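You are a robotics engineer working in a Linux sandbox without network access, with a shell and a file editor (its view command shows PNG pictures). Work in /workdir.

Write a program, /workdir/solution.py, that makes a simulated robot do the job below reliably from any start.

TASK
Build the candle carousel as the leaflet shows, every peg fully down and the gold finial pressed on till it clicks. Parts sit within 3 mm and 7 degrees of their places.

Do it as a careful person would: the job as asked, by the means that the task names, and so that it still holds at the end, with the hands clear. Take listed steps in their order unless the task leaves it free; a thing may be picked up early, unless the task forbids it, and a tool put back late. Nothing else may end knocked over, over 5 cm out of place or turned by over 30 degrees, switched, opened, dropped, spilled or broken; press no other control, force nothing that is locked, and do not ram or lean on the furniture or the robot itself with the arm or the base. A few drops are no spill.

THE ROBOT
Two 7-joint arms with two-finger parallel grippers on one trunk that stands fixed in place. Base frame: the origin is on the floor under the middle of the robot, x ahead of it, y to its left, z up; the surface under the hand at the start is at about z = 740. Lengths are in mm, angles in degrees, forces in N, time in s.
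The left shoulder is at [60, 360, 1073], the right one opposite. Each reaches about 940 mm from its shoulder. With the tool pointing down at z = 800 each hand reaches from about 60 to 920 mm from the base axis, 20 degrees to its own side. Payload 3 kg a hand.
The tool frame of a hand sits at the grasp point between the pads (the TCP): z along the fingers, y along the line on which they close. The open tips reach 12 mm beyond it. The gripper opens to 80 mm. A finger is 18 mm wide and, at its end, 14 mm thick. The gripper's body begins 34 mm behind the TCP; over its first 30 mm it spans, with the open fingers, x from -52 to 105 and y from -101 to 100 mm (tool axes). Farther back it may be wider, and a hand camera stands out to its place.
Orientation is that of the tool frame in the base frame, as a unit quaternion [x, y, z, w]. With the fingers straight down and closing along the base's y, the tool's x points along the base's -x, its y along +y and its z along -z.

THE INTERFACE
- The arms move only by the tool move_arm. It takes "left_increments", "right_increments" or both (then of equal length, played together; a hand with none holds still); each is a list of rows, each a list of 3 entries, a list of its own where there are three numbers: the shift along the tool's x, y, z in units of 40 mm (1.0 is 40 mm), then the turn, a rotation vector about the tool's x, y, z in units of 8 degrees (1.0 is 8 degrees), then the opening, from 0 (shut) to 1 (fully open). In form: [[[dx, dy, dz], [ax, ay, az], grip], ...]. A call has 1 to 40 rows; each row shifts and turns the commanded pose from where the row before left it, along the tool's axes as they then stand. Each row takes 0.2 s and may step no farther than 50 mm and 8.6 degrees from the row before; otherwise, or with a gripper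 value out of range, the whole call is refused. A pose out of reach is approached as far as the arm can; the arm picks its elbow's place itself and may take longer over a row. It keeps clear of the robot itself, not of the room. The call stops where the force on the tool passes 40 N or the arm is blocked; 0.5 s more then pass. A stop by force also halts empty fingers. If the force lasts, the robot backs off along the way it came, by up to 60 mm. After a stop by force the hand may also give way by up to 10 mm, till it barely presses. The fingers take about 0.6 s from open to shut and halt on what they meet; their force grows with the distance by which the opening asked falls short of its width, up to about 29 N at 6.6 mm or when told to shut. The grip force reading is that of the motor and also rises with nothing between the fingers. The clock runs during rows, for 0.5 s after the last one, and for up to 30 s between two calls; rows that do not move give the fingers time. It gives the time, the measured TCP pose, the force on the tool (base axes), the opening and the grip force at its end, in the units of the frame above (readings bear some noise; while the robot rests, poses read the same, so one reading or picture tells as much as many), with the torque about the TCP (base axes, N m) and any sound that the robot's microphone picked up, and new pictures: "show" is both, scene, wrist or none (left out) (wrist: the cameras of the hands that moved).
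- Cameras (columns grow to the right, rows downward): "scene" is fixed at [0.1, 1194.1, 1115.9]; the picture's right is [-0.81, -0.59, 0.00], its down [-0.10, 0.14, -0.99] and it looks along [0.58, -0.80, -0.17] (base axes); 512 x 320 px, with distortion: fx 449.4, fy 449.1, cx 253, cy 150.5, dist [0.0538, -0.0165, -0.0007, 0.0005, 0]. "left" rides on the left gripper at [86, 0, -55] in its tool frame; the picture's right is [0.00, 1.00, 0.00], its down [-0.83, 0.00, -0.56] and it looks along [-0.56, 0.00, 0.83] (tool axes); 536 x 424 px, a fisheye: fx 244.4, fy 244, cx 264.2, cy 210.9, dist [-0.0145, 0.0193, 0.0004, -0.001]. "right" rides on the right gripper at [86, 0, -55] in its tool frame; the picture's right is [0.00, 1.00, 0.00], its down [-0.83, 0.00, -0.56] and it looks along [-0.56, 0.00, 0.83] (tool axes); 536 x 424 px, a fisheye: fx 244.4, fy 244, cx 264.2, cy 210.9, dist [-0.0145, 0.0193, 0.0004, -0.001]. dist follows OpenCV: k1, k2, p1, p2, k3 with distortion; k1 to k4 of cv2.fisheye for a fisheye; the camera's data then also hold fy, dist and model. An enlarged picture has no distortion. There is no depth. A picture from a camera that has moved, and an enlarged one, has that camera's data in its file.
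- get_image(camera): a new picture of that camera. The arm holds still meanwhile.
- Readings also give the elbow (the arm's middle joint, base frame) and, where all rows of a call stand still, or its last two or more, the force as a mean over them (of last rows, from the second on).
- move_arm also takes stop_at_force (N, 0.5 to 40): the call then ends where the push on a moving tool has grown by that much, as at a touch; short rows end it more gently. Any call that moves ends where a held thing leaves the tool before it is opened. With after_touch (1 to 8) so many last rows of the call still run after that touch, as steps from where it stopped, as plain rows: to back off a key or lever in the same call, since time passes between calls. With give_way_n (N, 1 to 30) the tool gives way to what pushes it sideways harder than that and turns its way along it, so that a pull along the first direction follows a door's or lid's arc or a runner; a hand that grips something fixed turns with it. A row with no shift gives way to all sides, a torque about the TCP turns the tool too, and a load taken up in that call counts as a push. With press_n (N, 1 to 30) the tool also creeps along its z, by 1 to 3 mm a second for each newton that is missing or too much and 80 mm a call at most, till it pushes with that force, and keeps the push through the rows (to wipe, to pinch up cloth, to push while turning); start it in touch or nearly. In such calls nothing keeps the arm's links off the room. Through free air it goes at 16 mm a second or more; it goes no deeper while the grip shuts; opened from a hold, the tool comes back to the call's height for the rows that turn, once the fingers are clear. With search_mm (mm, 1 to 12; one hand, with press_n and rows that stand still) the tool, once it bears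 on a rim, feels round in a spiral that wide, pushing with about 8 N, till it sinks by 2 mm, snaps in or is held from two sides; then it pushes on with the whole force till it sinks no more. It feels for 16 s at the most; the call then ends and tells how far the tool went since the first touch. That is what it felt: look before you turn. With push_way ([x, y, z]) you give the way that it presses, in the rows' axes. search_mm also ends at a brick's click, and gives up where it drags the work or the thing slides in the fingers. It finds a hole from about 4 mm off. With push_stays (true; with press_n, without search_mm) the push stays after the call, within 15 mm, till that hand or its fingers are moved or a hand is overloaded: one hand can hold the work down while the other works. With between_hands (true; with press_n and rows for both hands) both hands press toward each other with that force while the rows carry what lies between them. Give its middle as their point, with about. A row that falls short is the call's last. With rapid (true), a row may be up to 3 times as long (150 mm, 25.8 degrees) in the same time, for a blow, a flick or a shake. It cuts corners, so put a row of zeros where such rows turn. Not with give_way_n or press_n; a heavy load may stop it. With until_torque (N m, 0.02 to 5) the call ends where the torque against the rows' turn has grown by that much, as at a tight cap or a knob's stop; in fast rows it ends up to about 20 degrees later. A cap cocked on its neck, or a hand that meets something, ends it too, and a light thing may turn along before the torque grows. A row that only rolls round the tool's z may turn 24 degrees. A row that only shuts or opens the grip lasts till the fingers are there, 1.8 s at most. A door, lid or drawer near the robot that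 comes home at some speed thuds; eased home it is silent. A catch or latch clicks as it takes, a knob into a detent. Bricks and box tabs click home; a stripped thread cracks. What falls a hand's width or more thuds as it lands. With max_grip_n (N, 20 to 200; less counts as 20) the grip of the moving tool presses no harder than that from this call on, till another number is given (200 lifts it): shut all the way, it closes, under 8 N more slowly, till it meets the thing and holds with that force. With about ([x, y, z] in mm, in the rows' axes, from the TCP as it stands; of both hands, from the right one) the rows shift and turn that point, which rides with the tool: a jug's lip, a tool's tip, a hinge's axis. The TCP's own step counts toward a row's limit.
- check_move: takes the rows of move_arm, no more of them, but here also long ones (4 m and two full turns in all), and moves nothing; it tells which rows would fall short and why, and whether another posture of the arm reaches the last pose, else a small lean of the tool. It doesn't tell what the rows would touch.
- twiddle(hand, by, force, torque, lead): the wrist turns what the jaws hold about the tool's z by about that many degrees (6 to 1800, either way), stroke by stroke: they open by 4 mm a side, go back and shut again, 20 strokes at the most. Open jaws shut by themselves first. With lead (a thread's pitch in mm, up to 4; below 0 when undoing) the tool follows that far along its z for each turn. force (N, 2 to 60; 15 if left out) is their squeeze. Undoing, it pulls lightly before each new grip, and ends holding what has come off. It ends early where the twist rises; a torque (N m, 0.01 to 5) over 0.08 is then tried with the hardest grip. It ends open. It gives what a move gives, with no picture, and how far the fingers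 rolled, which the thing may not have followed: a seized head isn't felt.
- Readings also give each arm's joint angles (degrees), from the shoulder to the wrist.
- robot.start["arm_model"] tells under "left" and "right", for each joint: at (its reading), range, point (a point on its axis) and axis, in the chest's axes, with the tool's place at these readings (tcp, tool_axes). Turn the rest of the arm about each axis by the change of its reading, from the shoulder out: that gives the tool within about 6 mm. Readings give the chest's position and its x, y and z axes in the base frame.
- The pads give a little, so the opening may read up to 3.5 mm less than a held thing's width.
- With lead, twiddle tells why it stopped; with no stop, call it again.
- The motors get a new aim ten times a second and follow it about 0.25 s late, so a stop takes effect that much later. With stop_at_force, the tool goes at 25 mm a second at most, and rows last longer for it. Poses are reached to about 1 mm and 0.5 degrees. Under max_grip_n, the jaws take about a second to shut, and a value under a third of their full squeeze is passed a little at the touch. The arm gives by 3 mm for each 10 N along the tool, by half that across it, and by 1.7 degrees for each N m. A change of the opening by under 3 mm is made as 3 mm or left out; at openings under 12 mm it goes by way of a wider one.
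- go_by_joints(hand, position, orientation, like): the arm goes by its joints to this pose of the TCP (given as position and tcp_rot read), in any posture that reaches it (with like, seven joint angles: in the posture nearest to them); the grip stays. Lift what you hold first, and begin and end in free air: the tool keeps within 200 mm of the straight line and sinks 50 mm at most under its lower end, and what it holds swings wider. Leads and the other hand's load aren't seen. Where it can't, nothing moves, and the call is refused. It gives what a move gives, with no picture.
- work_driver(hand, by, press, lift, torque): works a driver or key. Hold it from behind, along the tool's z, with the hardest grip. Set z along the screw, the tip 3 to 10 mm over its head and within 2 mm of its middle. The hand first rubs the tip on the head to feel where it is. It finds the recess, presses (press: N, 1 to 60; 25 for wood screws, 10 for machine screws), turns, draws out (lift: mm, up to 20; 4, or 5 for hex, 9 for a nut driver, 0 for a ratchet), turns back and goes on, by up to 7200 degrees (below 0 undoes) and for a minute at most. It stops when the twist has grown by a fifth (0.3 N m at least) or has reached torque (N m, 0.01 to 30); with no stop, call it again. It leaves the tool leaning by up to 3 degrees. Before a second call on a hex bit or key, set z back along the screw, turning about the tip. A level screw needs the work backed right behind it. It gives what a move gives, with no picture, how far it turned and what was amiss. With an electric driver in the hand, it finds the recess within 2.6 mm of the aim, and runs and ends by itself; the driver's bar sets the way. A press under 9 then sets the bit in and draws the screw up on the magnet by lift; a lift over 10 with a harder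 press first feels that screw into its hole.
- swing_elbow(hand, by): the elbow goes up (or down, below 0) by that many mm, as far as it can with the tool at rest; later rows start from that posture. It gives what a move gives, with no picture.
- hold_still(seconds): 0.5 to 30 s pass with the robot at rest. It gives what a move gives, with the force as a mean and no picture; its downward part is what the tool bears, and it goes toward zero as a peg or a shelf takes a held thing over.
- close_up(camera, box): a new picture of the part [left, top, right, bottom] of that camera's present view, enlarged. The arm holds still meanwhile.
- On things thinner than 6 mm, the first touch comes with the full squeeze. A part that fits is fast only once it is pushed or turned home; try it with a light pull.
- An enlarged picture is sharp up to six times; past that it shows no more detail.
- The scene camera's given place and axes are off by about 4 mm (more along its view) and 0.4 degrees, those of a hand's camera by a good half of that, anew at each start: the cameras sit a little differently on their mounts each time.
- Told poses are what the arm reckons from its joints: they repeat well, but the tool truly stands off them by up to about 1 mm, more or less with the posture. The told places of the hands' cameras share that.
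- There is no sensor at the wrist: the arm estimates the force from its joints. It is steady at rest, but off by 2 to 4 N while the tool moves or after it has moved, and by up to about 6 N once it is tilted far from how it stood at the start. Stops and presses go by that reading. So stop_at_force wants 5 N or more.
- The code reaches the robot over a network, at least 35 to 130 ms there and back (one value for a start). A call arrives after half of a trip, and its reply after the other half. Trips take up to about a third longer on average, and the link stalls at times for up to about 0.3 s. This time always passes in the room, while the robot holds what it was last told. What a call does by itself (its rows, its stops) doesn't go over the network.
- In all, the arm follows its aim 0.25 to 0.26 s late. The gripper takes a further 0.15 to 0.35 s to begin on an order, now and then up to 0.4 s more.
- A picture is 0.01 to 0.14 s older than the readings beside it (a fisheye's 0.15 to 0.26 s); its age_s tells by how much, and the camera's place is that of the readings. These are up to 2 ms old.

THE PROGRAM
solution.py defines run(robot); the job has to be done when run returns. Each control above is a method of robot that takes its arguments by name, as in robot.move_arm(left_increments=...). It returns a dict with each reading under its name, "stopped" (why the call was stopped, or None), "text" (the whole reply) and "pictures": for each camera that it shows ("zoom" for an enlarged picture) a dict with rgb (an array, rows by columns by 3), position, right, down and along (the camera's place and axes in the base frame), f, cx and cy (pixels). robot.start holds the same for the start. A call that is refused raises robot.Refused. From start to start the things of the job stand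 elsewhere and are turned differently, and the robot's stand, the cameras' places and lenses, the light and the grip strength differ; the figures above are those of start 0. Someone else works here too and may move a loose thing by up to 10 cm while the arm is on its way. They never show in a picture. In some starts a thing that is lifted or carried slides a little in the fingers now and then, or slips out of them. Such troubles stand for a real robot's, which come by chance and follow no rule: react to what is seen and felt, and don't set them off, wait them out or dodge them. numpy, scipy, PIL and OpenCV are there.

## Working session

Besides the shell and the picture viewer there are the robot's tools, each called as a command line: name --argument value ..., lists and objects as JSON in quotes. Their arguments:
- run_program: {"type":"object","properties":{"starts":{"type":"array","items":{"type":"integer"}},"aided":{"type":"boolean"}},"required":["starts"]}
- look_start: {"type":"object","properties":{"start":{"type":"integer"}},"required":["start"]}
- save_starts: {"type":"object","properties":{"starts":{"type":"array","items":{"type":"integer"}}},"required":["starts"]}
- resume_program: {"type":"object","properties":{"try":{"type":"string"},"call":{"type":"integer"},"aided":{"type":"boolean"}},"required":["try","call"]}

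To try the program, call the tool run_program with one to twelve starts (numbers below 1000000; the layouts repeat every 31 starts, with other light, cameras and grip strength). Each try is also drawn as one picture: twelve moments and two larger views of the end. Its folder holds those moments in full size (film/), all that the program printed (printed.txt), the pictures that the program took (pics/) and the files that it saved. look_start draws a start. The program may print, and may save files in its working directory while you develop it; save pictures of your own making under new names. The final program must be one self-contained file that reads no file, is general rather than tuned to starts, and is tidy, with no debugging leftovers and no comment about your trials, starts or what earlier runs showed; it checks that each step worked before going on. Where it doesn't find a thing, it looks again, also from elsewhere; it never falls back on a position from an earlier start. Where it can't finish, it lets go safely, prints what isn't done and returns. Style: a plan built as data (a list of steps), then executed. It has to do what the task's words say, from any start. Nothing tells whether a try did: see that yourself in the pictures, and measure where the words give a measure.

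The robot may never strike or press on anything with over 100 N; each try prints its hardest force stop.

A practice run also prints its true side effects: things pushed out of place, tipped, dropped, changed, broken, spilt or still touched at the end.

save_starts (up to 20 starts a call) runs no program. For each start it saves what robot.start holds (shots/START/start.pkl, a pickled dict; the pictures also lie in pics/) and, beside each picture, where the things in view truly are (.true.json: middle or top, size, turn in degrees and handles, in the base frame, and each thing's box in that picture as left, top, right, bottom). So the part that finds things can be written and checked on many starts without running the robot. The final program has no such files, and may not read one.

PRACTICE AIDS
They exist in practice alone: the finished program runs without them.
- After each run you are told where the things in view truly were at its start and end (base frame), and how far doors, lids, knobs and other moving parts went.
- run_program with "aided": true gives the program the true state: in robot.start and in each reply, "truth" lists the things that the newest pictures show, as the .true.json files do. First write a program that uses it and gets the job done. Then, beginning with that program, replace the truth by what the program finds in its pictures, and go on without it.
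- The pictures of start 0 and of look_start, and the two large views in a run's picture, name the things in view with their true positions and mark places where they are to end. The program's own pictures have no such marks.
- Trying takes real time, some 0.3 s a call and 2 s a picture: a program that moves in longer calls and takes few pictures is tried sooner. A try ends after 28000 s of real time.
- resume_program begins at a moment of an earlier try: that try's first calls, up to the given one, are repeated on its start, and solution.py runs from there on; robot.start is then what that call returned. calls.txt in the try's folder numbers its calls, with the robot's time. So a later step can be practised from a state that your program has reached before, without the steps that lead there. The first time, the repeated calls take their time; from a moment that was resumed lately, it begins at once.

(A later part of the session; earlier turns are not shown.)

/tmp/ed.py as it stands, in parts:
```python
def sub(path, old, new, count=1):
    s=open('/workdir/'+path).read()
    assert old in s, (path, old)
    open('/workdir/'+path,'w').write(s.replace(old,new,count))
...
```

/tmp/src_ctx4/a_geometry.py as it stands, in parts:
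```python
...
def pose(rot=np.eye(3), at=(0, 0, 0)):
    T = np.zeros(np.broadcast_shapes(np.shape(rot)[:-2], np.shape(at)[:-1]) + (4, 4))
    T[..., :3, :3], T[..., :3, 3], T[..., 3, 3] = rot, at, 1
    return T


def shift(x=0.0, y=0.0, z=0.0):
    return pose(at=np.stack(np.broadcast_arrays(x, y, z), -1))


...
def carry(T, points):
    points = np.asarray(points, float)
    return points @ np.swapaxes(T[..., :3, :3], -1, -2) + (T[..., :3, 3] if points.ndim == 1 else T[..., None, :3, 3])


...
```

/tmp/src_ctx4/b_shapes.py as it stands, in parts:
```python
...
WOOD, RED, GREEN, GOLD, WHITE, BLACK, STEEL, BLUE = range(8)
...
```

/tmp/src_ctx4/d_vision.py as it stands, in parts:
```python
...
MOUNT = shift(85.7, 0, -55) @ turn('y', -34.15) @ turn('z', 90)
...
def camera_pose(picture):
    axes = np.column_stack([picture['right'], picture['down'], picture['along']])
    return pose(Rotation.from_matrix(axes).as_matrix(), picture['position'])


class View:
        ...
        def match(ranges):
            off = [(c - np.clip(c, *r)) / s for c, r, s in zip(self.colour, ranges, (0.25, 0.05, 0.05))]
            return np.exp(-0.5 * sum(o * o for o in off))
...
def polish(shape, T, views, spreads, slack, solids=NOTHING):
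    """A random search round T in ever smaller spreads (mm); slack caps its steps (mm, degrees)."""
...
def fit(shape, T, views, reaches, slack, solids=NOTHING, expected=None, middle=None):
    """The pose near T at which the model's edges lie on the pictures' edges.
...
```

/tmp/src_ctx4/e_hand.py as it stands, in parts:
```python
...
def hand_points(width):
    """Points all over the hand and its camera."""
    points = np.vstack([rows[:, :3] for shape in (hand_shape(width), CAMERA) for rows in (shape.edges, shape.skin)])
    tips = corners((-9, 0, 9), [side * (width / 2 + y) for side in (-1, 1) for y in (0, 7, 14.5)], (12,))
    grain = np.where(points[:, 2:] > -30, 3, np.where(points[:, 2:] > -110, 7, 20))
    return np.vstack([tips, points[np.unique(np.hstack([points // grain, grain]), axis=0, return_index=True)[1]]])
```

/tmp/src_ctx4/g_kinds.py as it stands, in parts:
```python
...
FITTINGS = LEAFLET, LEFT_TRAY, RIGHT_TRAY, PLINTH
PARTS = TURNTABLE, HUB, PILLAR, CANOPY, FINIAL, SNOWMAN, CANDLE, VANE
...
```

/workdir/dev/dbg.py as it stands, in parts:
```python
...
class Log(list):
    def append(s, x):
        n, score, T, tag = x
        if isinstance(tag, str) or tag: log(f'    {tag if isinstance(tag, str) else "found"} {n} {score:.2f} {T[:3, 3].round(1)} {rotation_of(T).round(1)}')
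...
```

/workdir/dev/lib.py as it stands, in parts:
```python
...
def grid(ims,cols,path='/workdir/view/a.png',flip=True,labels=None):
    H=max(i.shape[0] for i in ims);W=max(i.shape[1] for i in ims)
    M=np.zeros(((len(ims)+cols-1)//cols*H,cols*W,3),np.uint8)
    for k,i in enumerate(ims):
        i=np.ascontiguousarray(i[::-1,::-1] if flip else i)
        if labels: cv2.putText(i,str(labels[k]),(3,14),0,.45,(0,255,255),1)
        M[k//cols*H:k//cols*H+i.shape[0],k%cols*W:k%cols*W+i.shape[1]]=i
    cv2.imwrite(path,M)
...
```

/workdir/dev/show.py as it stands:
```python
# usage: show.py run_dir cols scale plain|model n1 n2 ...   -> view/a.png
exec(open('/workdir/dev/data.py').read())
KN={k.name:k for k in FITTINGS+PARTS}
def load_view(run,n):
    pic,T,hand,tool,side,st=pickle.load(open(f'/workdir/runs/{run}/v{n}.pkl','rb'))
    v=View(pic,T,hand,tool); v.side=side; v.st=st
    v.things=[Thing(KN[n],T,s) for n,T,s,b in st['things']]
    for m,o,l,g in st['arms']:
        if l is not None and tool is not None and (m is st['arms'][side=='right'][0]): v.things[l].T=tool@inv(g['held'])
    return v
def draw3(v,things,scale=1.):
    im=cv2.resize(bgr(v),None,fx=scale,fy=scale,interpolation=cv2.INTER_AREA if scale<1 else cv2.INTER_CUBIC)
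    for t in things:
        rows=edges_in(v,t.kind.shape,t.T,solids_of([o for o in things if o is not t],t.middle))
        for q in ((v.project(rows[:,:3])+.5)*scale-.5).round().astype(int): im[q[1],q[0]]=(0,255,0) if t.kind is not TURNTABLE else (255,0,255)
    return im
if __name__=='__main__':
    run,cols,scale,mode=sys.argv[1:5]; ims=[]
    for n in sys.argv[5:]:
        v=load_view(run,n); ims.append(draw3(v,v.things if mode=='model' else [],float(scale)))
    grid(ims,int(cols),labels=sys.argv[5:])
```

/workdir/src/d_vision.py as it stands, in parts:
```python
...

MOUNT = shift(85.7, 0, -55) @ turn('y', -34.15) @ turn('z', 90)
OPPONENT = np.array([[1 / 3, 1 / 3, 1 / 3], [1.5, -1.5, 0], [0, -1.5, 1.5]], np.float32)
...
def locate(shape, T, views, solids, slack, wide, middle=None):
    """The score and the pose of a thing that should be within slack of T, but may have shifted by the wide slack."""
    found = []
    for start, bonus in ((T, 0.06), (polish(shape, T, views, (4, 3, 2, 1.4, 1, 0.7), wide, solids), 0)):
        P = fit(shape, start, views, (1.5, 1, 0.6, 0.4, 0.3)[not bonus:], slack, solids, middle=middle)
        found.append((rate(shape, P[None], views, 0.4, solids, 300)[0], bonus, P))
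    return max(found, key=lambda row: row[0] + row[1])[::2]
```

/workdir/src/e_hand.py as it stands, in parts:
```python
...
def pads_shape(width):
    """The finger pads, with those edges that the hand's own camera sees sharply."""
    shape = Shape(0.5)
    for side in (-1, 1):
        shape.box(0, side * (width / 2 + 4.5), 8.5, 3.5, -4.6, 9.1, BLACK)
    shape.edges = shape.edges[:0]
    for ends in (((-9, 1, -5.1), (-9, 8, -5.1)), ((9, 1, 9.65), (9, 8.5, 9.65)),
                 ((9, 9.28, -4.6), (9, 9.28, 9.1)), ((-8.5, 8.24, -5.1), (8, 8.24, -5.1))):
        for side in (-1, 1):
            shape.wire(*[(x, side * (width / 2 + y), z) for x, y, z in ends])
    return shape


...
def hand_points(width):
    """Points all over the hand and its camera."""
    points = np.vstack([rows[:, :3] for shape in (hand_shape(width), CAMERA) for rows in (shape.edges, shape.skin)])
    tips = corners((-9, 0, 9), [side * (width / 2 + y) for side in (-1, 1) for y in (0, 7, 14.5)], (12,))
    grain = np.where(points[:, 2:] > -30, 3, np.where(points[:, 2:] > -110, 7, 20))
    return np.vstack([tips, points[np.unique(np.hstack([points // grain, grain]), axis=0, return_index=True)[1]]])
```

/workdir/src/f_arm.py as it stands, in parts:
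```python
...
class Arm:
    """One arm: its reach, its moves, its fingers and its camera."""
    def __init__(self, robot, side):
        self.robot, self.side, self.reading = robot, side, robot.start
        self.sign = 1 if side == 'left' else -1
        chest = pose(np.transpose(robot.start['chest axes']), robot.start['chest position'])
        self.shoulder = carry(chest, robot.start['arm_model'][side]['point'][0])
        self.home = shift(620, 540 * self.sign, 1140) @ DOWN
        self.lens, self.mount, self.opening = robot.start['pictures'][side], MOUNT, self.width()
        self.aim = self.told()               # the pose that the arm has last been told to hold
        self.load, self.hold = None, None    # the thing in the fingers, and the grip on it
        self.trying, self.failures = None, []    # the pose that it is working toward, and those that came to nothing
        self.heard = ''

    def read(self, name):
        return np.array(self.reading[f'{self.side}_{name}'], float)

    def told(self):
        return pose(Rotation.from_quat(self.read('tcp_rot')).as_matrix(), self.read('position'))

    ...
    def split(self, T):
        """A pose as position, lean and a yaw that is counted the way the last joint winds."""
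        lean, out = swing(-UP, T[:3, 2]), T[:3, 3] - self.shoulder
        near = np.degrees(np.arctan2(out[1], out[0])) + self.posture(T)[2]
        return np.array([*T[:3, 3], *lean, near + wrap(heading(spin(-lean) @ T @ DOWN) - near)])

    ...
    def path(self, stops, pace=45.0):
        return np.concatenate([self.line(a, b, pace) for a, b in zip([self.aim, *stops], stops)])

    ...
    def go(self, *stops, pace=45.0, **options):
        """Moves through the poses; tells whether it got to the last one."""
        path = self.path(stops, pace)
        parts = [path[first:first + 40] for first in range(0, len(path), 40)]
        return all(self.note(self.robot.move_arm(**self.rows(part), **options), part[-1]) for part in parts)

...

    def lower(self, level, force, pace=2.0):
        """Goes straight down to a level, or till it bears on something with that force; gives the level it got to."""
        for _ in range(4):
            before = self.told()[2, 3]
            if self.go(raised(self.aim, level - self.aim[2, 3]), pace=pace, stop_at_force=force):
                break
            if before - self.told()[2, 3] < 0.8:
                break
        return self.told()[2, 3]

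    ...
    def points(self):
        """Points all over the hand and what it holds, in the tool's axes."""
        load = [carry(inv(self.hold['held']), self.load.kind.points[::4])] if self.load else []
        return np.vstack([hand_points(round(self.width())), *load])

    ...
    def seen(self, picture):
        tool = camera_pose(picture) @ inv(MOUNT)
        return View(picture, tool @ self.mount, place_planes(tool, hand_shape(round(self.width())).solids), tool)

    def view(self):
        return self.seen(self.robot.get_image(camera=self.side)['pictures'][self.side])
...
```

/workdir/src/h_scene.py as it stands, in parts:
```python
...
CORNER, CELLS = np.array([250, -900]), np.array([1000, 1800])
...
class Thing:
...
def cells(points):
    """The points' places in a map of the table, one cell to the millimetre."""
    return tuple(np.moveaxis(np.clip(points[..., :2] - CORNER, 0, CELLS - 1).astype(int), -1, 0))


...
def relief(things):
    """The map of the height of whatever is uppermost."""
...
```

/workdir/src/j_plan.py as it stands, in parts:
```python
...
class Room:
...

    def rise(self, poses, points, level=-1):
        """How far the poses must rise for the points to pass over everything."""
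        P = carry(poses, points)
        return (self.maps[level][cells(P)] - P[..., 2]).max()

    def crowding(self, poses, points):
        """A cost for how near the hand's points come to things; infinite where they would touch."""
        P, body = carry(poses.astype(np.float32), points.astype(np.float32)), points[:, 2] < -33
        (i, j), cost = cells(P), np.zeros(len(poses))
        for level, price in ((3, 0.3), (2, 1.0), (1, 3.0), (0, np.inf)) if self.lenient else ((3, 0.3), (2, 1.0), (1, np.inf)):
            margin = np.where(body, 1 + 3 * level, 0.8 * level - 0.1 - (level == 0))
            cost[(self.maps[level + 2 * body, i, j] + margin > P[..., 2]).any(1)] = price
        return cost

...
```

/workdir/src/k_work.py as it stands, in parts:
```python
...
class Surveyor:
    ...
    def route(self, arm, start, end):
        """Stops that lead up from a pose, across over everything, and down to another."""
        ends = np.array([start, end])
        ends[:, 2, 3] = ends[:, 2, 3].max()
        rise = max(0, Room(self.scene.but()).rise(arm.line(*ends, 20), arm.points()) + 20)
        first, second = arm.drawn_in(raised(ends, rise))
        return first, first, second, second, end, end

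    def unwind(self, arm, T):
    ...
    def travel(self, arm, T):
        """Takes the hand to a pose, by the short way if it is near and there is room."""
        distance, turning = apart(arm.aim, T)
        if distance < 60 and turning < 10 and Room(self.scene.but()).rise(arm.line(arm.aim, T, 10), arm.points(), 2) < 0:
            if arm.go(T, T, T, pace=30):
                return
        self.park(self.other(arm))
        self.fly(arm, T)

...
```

run_program --starts '[3,25]'

```text
start 3: the program ran to its end; ended at 459 s after 341 calls; force stops 0; side effects: none; picture: runs/021_start3/film.png
truly, at the start (base frame, mm): carousel plinth middle [764.0, 139.0, 756.0], turned -85.0 degrees; carousel turntable middle [821.0, 549.0, 818.0], turned -113.0 degrees; carousel snowman middle [589.0, 441.0, 770.0], turned 3.0 degrees; carousel snowman middle [585.0, 572.0, 770.0], turned -47.0 degrees; carousel snowman middle [863.0, 344.0, 778.0], turned -64.0 degrees; carousel pillar middle [630.0, 540.0, 801.0], turned -90.0 degrees; carousel pillar middle [685.0, 540.0, 801.0], turned -90.0 degrees; carousel pillar middle [740.0, 540.0, 801.0], turned -90.0 degrees; carousel canopy middle [767.0, 398.0, 760.0], turned -90.0 degrees; vane hub middle [828.0, -250.0, 764.0], turned 20.0 degrees; carousel vane middle [620.0, -99.0, 763.0], turned -90.0 degrees; carousel vane middle [670.0, -99.0, 763.0], turned -90.0 degrees; carousel vane middle [720.0, -99.0, 763.0], turned -90.0 degrees; carousel vane middle [770.0, -99.0, 763.0], turned -90.0 degrees; carousel vane middle [820.0, -99.0, 763.0], turned -90.0 degrees; carousel vane middle [870.0, -99.0, 763.0], turned -90.0 degrees
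truly, at the end (base frame, mm): carousel plinth middle [764.0, 139.0, 756.0], turned -85.0 degrees; carousel turntable middle [821.0, 549.0, 818.0], turned -113.0 degrees; carousel snowman middle [589.0, 441.0, 770.0], turned 3.0 degrees; carousel snowman middle [585.0, 572.0, 770.0], turned -47.0 degrees; carousel snowman middle [863.0, 344.0, 778.0], turned -64.0 degrees; carousel pillar middle [630.0, 540.0, 801.0], turned -90.0 degrees; carousel pillar middle [685.0, 540.0, 801.0], turned -90.0 degrees; carousel pillar middle [740.0, 540.0, 801.0], turned -90.0 degrees; carousel canopy middle [767.0, 398.0, 760.0], turned -90.0 degrees; vane hub middle [828.0, -250.0, 764.0], turned 20.0 degrees; carousel vane middle [620.0, -99.0, 763.0], turned -90.0 degrees; carousel vane middle [670.0, -99.0, 763.0], turned -90.0 degrees; carousel vane middle [720.0, -99.0, 763.0], turned -90.0 degrees; carousel vane middle [770.0, -99.0, 763.0], turned -90.0 degrees; carousel vane middle [820.0, -99.0, 763.0], turned -90.0 degrees; carousel vane middle [870.0, -99.0, 763.0], turned -90.0 degrees
['stopped', 'text', 'taken', 'pictures']
A rms 0.39 [0.3 0.2 0.3 0.5 0.3 0.4 0.4 0.6 0.4 0.2 0.4 0.4 0.6 0.2] stops 0
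B rms 0.63 [0.4 0.4 0.9 0.2 0.2 0.6 0.6 0.7 0.3 0.8 0.4 1.1 0.8 0.7] stops 0
C rms 0.5 [0.5 0.4 1.3 0.5 0.3 0.3 0.3 0.3 0.5 0.2 0.2 0.4 0.3 0.2] stops 0
D rms 0.36 [0.2 0.3 0.4 0.4 0.4 0.6 0.4 0.1 0.3 0.1 0.7 0.2 0.4 0.1] stops 0
E rms 0.41 [0.4 0.1 0.5 0.3 0.5 0.4 0.4 0.2 0.2 0.1 0.2 0.9 0.5 0.3] stops 0

start 25: the program ran to its end; ended at 471 s after 341 calls; force stops 0; side effects: none; picture: runs/021_start25/film.png
truly, at the start (base frame, mm): carousel plinth middle [652.0, 85.0, 756.0], turned -136.0 degrees; carousel turntable middle [854.0, 429.0, 810.0], turned 126.0 degrees; carousel snowman middle [549.0, 385.0, 778.0], turned -28.0 degrees; carousel snowman middle [601.0, 358.0, 778.0], turned -155.0 degrees; carousel snowman middle [640.0, 439.0, 778.0], turned 0.0 degrees; carousel pillar middle [561.0, 484.0, 801.0], turned -89.0 degrees; carousel pillar middle [616.0, 485.0, 801.0], turned -89.0 degrees; carousel pillar middle [671.0, 486.0, 801.0], turned -89.0 degrees; carousel canopy middle [700.0, 344.0, 760.0], turned -89.0 degrees; vane hub middle [788.0, -293.0, 764.0], turned -48.0 degrees; carousel vane middle [542.0, -179.0, 763.0], turned -92.0 degrees; carousel vane middle [592.0, -181.0, 763.0], turned -92.0 degrees; carousel vane middle [642.0, -182.0, 763.0], turned -92.0 degrees; carousel vane middle [692.0, -183.0, 763.0], turned -92.0 degrees; carousel vane middle [742.0, -185.0, 763.0], turned -92.0 degrees; carousel vane middle [792.0, -186.0, 763.0], turned -92.0 degrees
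truly, at the end (base frame, mm): carousel plinth middle [652.0, 85.0, 756.0], turned -136.0 degrees; carousel turntable middle [854.0, 429.0, 810.0], turned 126.0 degrees; carousel snowman middle [549.0, 385.0, 778.0], turned -28.0 degrees; carousel snowman middle [601.0, 358.0, 778.0], turned -155.0 degrees; carousel snowman middle [640.0, 439.0, 778.0], turned 0.0 degrees; carousel pillar middle [561.0, 484.0, 801.0], turned -89.0 degrees; carousel pillar middle [616.0, 485.0, 801.0], turned -89.0 degrees; carousel pillar middle [671.0, 486.0, 801.0], turned -89.0 degrees; carousel canopy middle [700.0, 344.0, 760.0], turned -89.0 degrees; vane hub middle [788.0, -293.0, 764.0], turned -48.0 degrees; carousel vane middle [542.0, -179.0, 763.0], turned -92.0 degrees; carousel vane middle [592.0, -181.0, 763.0], turned -92.0 degrees; carousel vane middle [642.0, -182.0, 763.0], turned -92.0 degrees; carousel vane middle [692.0, -183.0, 763.0], turned -92.0 degrees; carousel vane middle [742.0, -185.0, 763.0], turned -92.0 degrees; carousel vane middle [792.0, -186.0, 763.0], turned -92.0 degrees
['stopped', 'text', 'taken', 'pictures']
A rms 0.48 [0.6 0.5 0.5 0.8 0.6 0.6 0.4 0.4 0.5 0.3 0.1 0.2 0.7 0.1] stops 0
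B rms 0.62 [0.4 0.5 0.5 1.2 1.  0.7 0.4 0.5 0.6 0.2 0.3 0.9 0.2 0.2] stops 0
C rms 0.46 [0.2 0.7 0.6 0.5 0.4 0.5 0.5 0.1 0.7 0.2 0.4 0.5 0.3 0.4] stops 0
D rms 0.44 [0.1 0.3 0.3 0.7 0.2 0.3 0.2 0.4 0.5 0.5 0.4 0.9 0.5 0.4] stops 0
E rms 0.42 [0.3 0.6 0.4 0.1 0.4 0.2 0.1 0.6 0.4 0.4 0.8 0.4 0.5 0.2] stops 0
```

```bash
cd /workdir
cat > dev/t_settle.py <<'EOF'
exec(open('/workdir/dev/show.py').read().split("if __name__")[0])
import re,os
np.set_printoptions(precision=2, suppress=True, linewidth=200)
for run in sys.argv[1:]:
    L=[l for l in open(f'runs/{run}/log.txt') if l.startswith('2')]
    out={'l':[],'r':[]}
    for a,b in zip(L,L[1:]):
        m=re.match(r'2\s+#(\d+) t\S+ (.) n(\d+) \[([^\]]*)\]',a); p=re.match(r'2\s+#(\d+) picture',b)
        if m and p and os.path.exists(f'runs/{run}/v{p[1]}.pkl'):
            v=pickle.load(open(f'runs/{run}/v{p[1]}.pkl','rb')); d=v[3][:3,3]-np.array(m[4].split(),float)
            if v[4][0]==m[2]: out[m[2]].append((d,v[3][:3,:3]))
    for k,o in out.items():
        if len(o)>20:
            A=np.vstack([np.hstack([np.eye(3),R]) for d,R in o]); b=np.concatenate([d for d,R in o]); x=np.linalg.lstsq(A,b,rcond=None)[0]
            print(run,k,len(o),x,(A@x-b).reshape(-1,3).std(0))
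EOF
python3 dev/t_settle.py 020_start3 020_start16 020_start25 019_start10
cat > /tmp/t.py <<'EOF'
exec(open('/workdir/dev/data.py').read())
print(len(hand_points(20)), [(hand_points(20)[:,2]>z).sum() for z in (-33,-110)])
ims=[]
for r in ('020_start3','020_start16','020_start25','020_start28','019_start10','019_start11'):
    d=pickle.load(open(f'/workdir/runs/{r}/cp46.pkl','rb')) if os.path.exists(f'/workdir/runs/{r}/cp46.pkl') else pickle.load(open(f'/workdir/runs/{r}/end.pkl','rb'))
    KN={k.name:k for k in FITTINGS+PARTS}
    tb=np.unpackbits(d['table']).reshape(CELLS); h=relief([Thing(KN[n],T) for n,T,s,b in d['things']])
    im=np.dstack([tb*120,np.clip((h-740)*8,0,255),np.clip((h-740)*8,0,255)]).astype(np.uint8)[::-2,::-2]
    ims.append(np.ascontiguousarray(im))
grid(ims,2)
EOF
sed -i '1a import os' /tmp/t.py; python3 /tmp/t.py
```

```text
020_start3 l 62 [ 0.16  0.33  0.98 -0.12  0.06  0.36] [0.13 0.16 0.17]
020_start3 r 87 [ 0.19  0.76 -0.17 -0.11  0.06  0.21] [0.16 0.15 0.15]
020_start16 l 68 [ 0.08  0.28  0.72 -0.11 -0.09  0.37] [0.15 0.16 0.15]
020_start25 l 32 [ 0.07  0.27  0.8  -0.07  0.05  0.37] [0.14 0.16 0.19]
020_start25 r 53 [-0.03  0.61 -0.02 -0.11 -0.04  0.39] [0.17 0.17 0.2 ]
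019_start10 l 75 [ 0.25  0.22  0.96 -0.15  0.02  0.27] [0.15 0.19 0.22]
019_start10 r 98 [ 0.45  0.65 -0.09 -0.11 -0.01  0.34] [0.18 0.17 0.18]
1832 [np.int64(450), np.int64(1580)]
```

View /workdir/view/a.png

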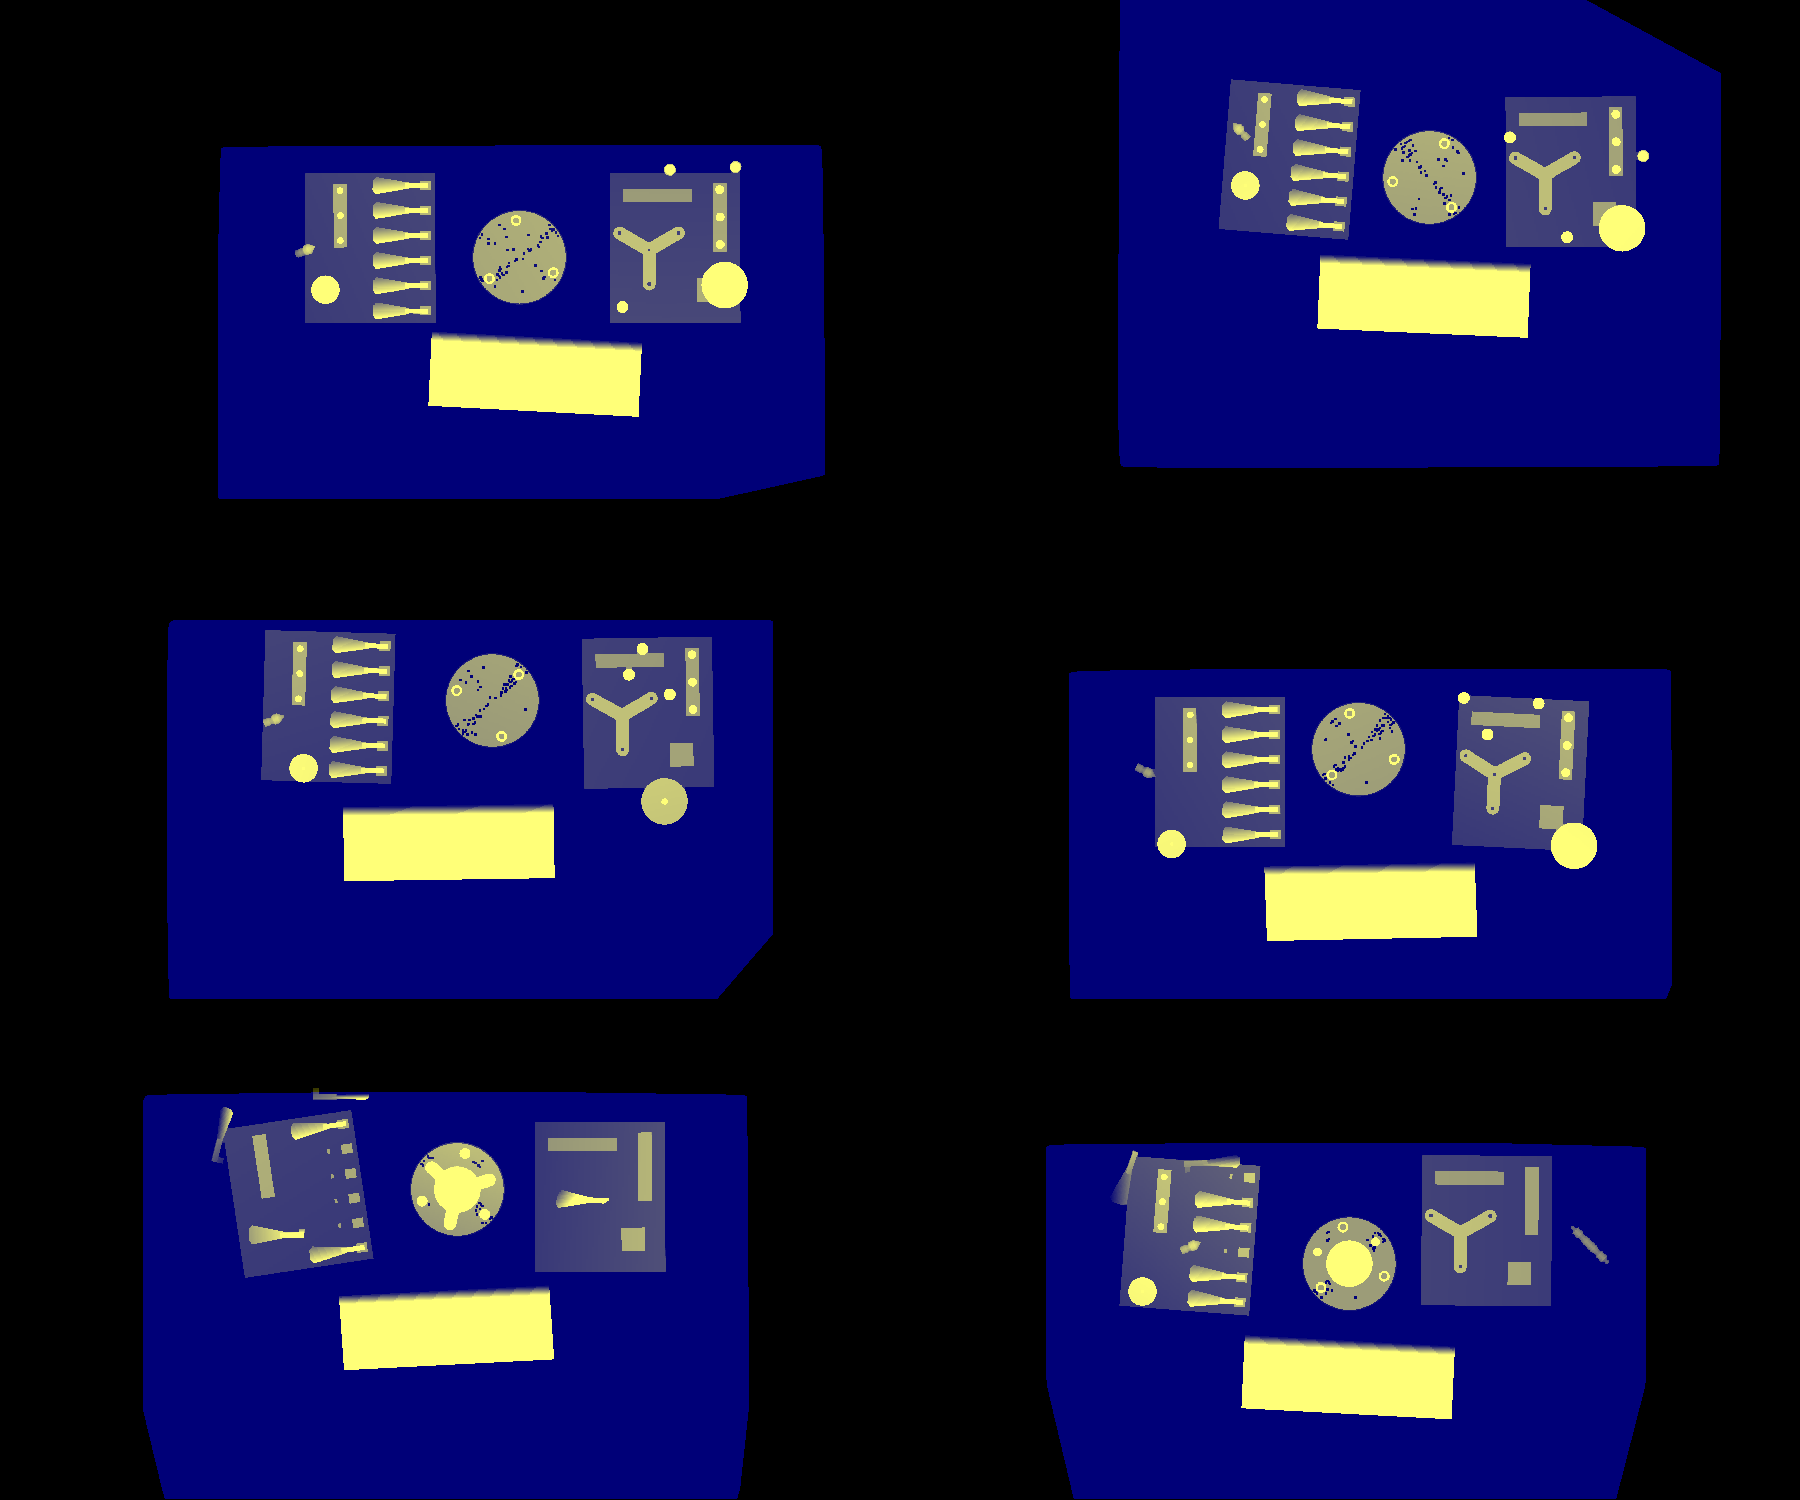

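```bash
cd /workdir && rm -rf /tmp/src_ctx5 && cp -r src /tmp/src_ctx5 && cat dev/ed.py && cat > /tmp/e.py <<'EOF'
exec(open('/workdir/dev/ed.py').read())
sub(D,"MOUNT = shift(85.7, 0, -55)","MOUNT = shift(85.6, 0, -54.7)")
sub(D,"""    for start, bonus in ((T, 0.06), (polish(shape, T, views, (4, 3, 2, 1.4, 1, 0.7), wide, solids), 0)):
        P = fit(shape, start, views, (1.5, 1, 0.6, 0.4, 0.3)[not bonus:], slack, solids, middle=middle)
""","""    for start, leeway, bonus in ((T, slack, 0.05), (polish(shape, T, views, (4, 3, 2, 1.4, 1, 0.7), wide, solids), wide, 0)):
        P = fit(shape, start, views, (1.5, 1, 0.6, 0.4, 0.3), leeway, solids, middle=middle)
""")
sub(E,"3.5, -4.6, 9.1, BLACK)","3.5, -4.3, 9.4, BLACK)")
sub(E,"""(((-9, 1, -5.1), (-9, 8, -5.1)), ((9, 1, 9.65), (9, 8.5, 9.65)),
                 ((9, 9.28, -4.6), (9, 9.28, 9.1)), ((-8.5, 8.24, -5.1), (8, 8.24, -5.1))):""",
"""(((-9, 1, -4.8), (-9, 8, -4.8)), ((9, 1, 9.95), (9, 8.5, 9.95)),
                 ((9, 9.28, -4.3), (9, 9.28, 9.4)), ((-8.5, 8.24, -4.8), (8, 8.24, -4.8))):""")
sub(E,"np.where(points[:, 2:] > -110, 7, 20))","np.where(points[:, 2:] > -110, 6, 14))")
sub(F,"""        self.heard = ''
""","""        self.heard, self.offsets = '', []    # the sounds since it took the thing; how the camera's told place was off
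""")
sub(F,"""        tool = camera_pose(picture) @ inv(MOUNT)
""","""        tool = camera_pose(picture) @ inv(MOUNT)
        self.offsets.append((self.told() - tool)[:3, 3])
        tool = pose(at=np.median(self.offsets, 0)) @ tool
""")
sub(F,"""    def lower(self, level, force, pace=2.0):""","""    def lower(self, level, force, pace=1.5):""")
# room
sub(J,"""    def rise(self, poses, points, level=-1):
        \"\"\"How far the poses must rise for the points to pass over everything.\"\"\"
        P = carry(poses, points)
        return (self.maps[level][cells(P)] - P[..., 2]).max()
""","""    @staticmethod
    def levels(points, level):
        \"\"\"The map for each point of a hand: the wider apart the points, the more the things are grown.\"\"\"
        return np.maximum(level, 3 * (points[:, 2] < -33) + 2 * (points[:, 2] < -110))

    def rise(self, poses, points, level=5):
        \"\"\"How far the poses must rise for the points to pass over everything.\"\"\"
        P = carry(poses, points)
        return (self.maps[(self.levels(points, level), *cells(P))] - P[..., 2]).max()
""")
sub(J,"self.maps[level + 2 * body, i, j]","self.maps[self.levels(points, level + 2 * body), i, j]")
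sub(K,"        return first, first, second, second, end, end\n","        return first, first, second, second, end, end, end, end\n")
sub(K,"if arm.go(T, T, T, pace=30):","if arm.go(T, T, T, T, pace=30):")
sub(K,"T, T, T, pace=30):\n            raise","T, T, T, T, pace=30):\n            raise")
EOF
python3 /tmp/e.py; cat dev/lib.py
```

```text
def sub(path, old, new, count=1):
    s=open('/workdir/'+path).read()
    assert old in s, (path, old)
    open('/workdir/'+path,'w').write(s.replace(old,new,count))
def between(path, a, b, new):
    s=open('/workdir/'+path).read(); i=s.index(a); j=s.index(b,i) if b else len(s)
    open('/workdir/'+path,'w').write(s[:i]+new+s[j:])
A,B,C,D,E,F,G,H,I,J,K,L=['src/'+n+'.py' for n in 'a_geometry b_shapes c_parts d_vision e_hand f_arm g_kinds h_scene i_grips j_plan k_work l_build'.split()]
import glob,pickle,json,sys,time
for _f in sorted(glob.glob('/workdir/src/[a-y]_*.py')):
    exec(compile(open(_f).read(),_f,'exec'))
def draw(view,items,solids=None,scale=1.0,im=None):
    if im is None: im=cv2.resize(np.ascontiguousarray(view.picture['rgb'][...,::-1]),None,fx=scale,fy=scale,interpolation=cv2.INTER_CUBIC)
    for shape,T in items:
        rows=shape.outline(carry(inv(T),view.eye)); P=carry(T,rows[:,:3])
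        S=place_planes(T,shape.solids)
        if solids is not None: S=np.concatenate([S,solids])
        for u in view.project(P[view.visible(P,S)]):
            q=((u+.5)*scale-.5).round().astype(int); im[q[1],q[0]]=(0,255,0); im[min(q[1]+1,im.shape[0]-1),q[0]]=(255,0,255)
    return im
def grid(ims,cols,path='/workdir/view/a.png',flip=True,labels=None):
    H=max(i.shape[0] for i in ims);W=max(i.shape[1] for i in ims)
    M=np.zeros(((len(ims)+cols-1)//cols*H,cols*W,3),np.uint8)
    for k,i in enumerate(ims):
        i=np.ascontiguousarray(i[::-1,::-1] if flip else i)
        if labels: cv2.putText(i,str(labels[k]),(3,14),0,.45,(0,255,255),1)
        M[k//cols*H:k//cols*H+i.shape[0],k%cols*W:k%cols*W+i.shape[1]]=i
    cv2.imwrite(path,M)
np.set_printoptions(precision=2,suppress=True,linewidth=150)
```

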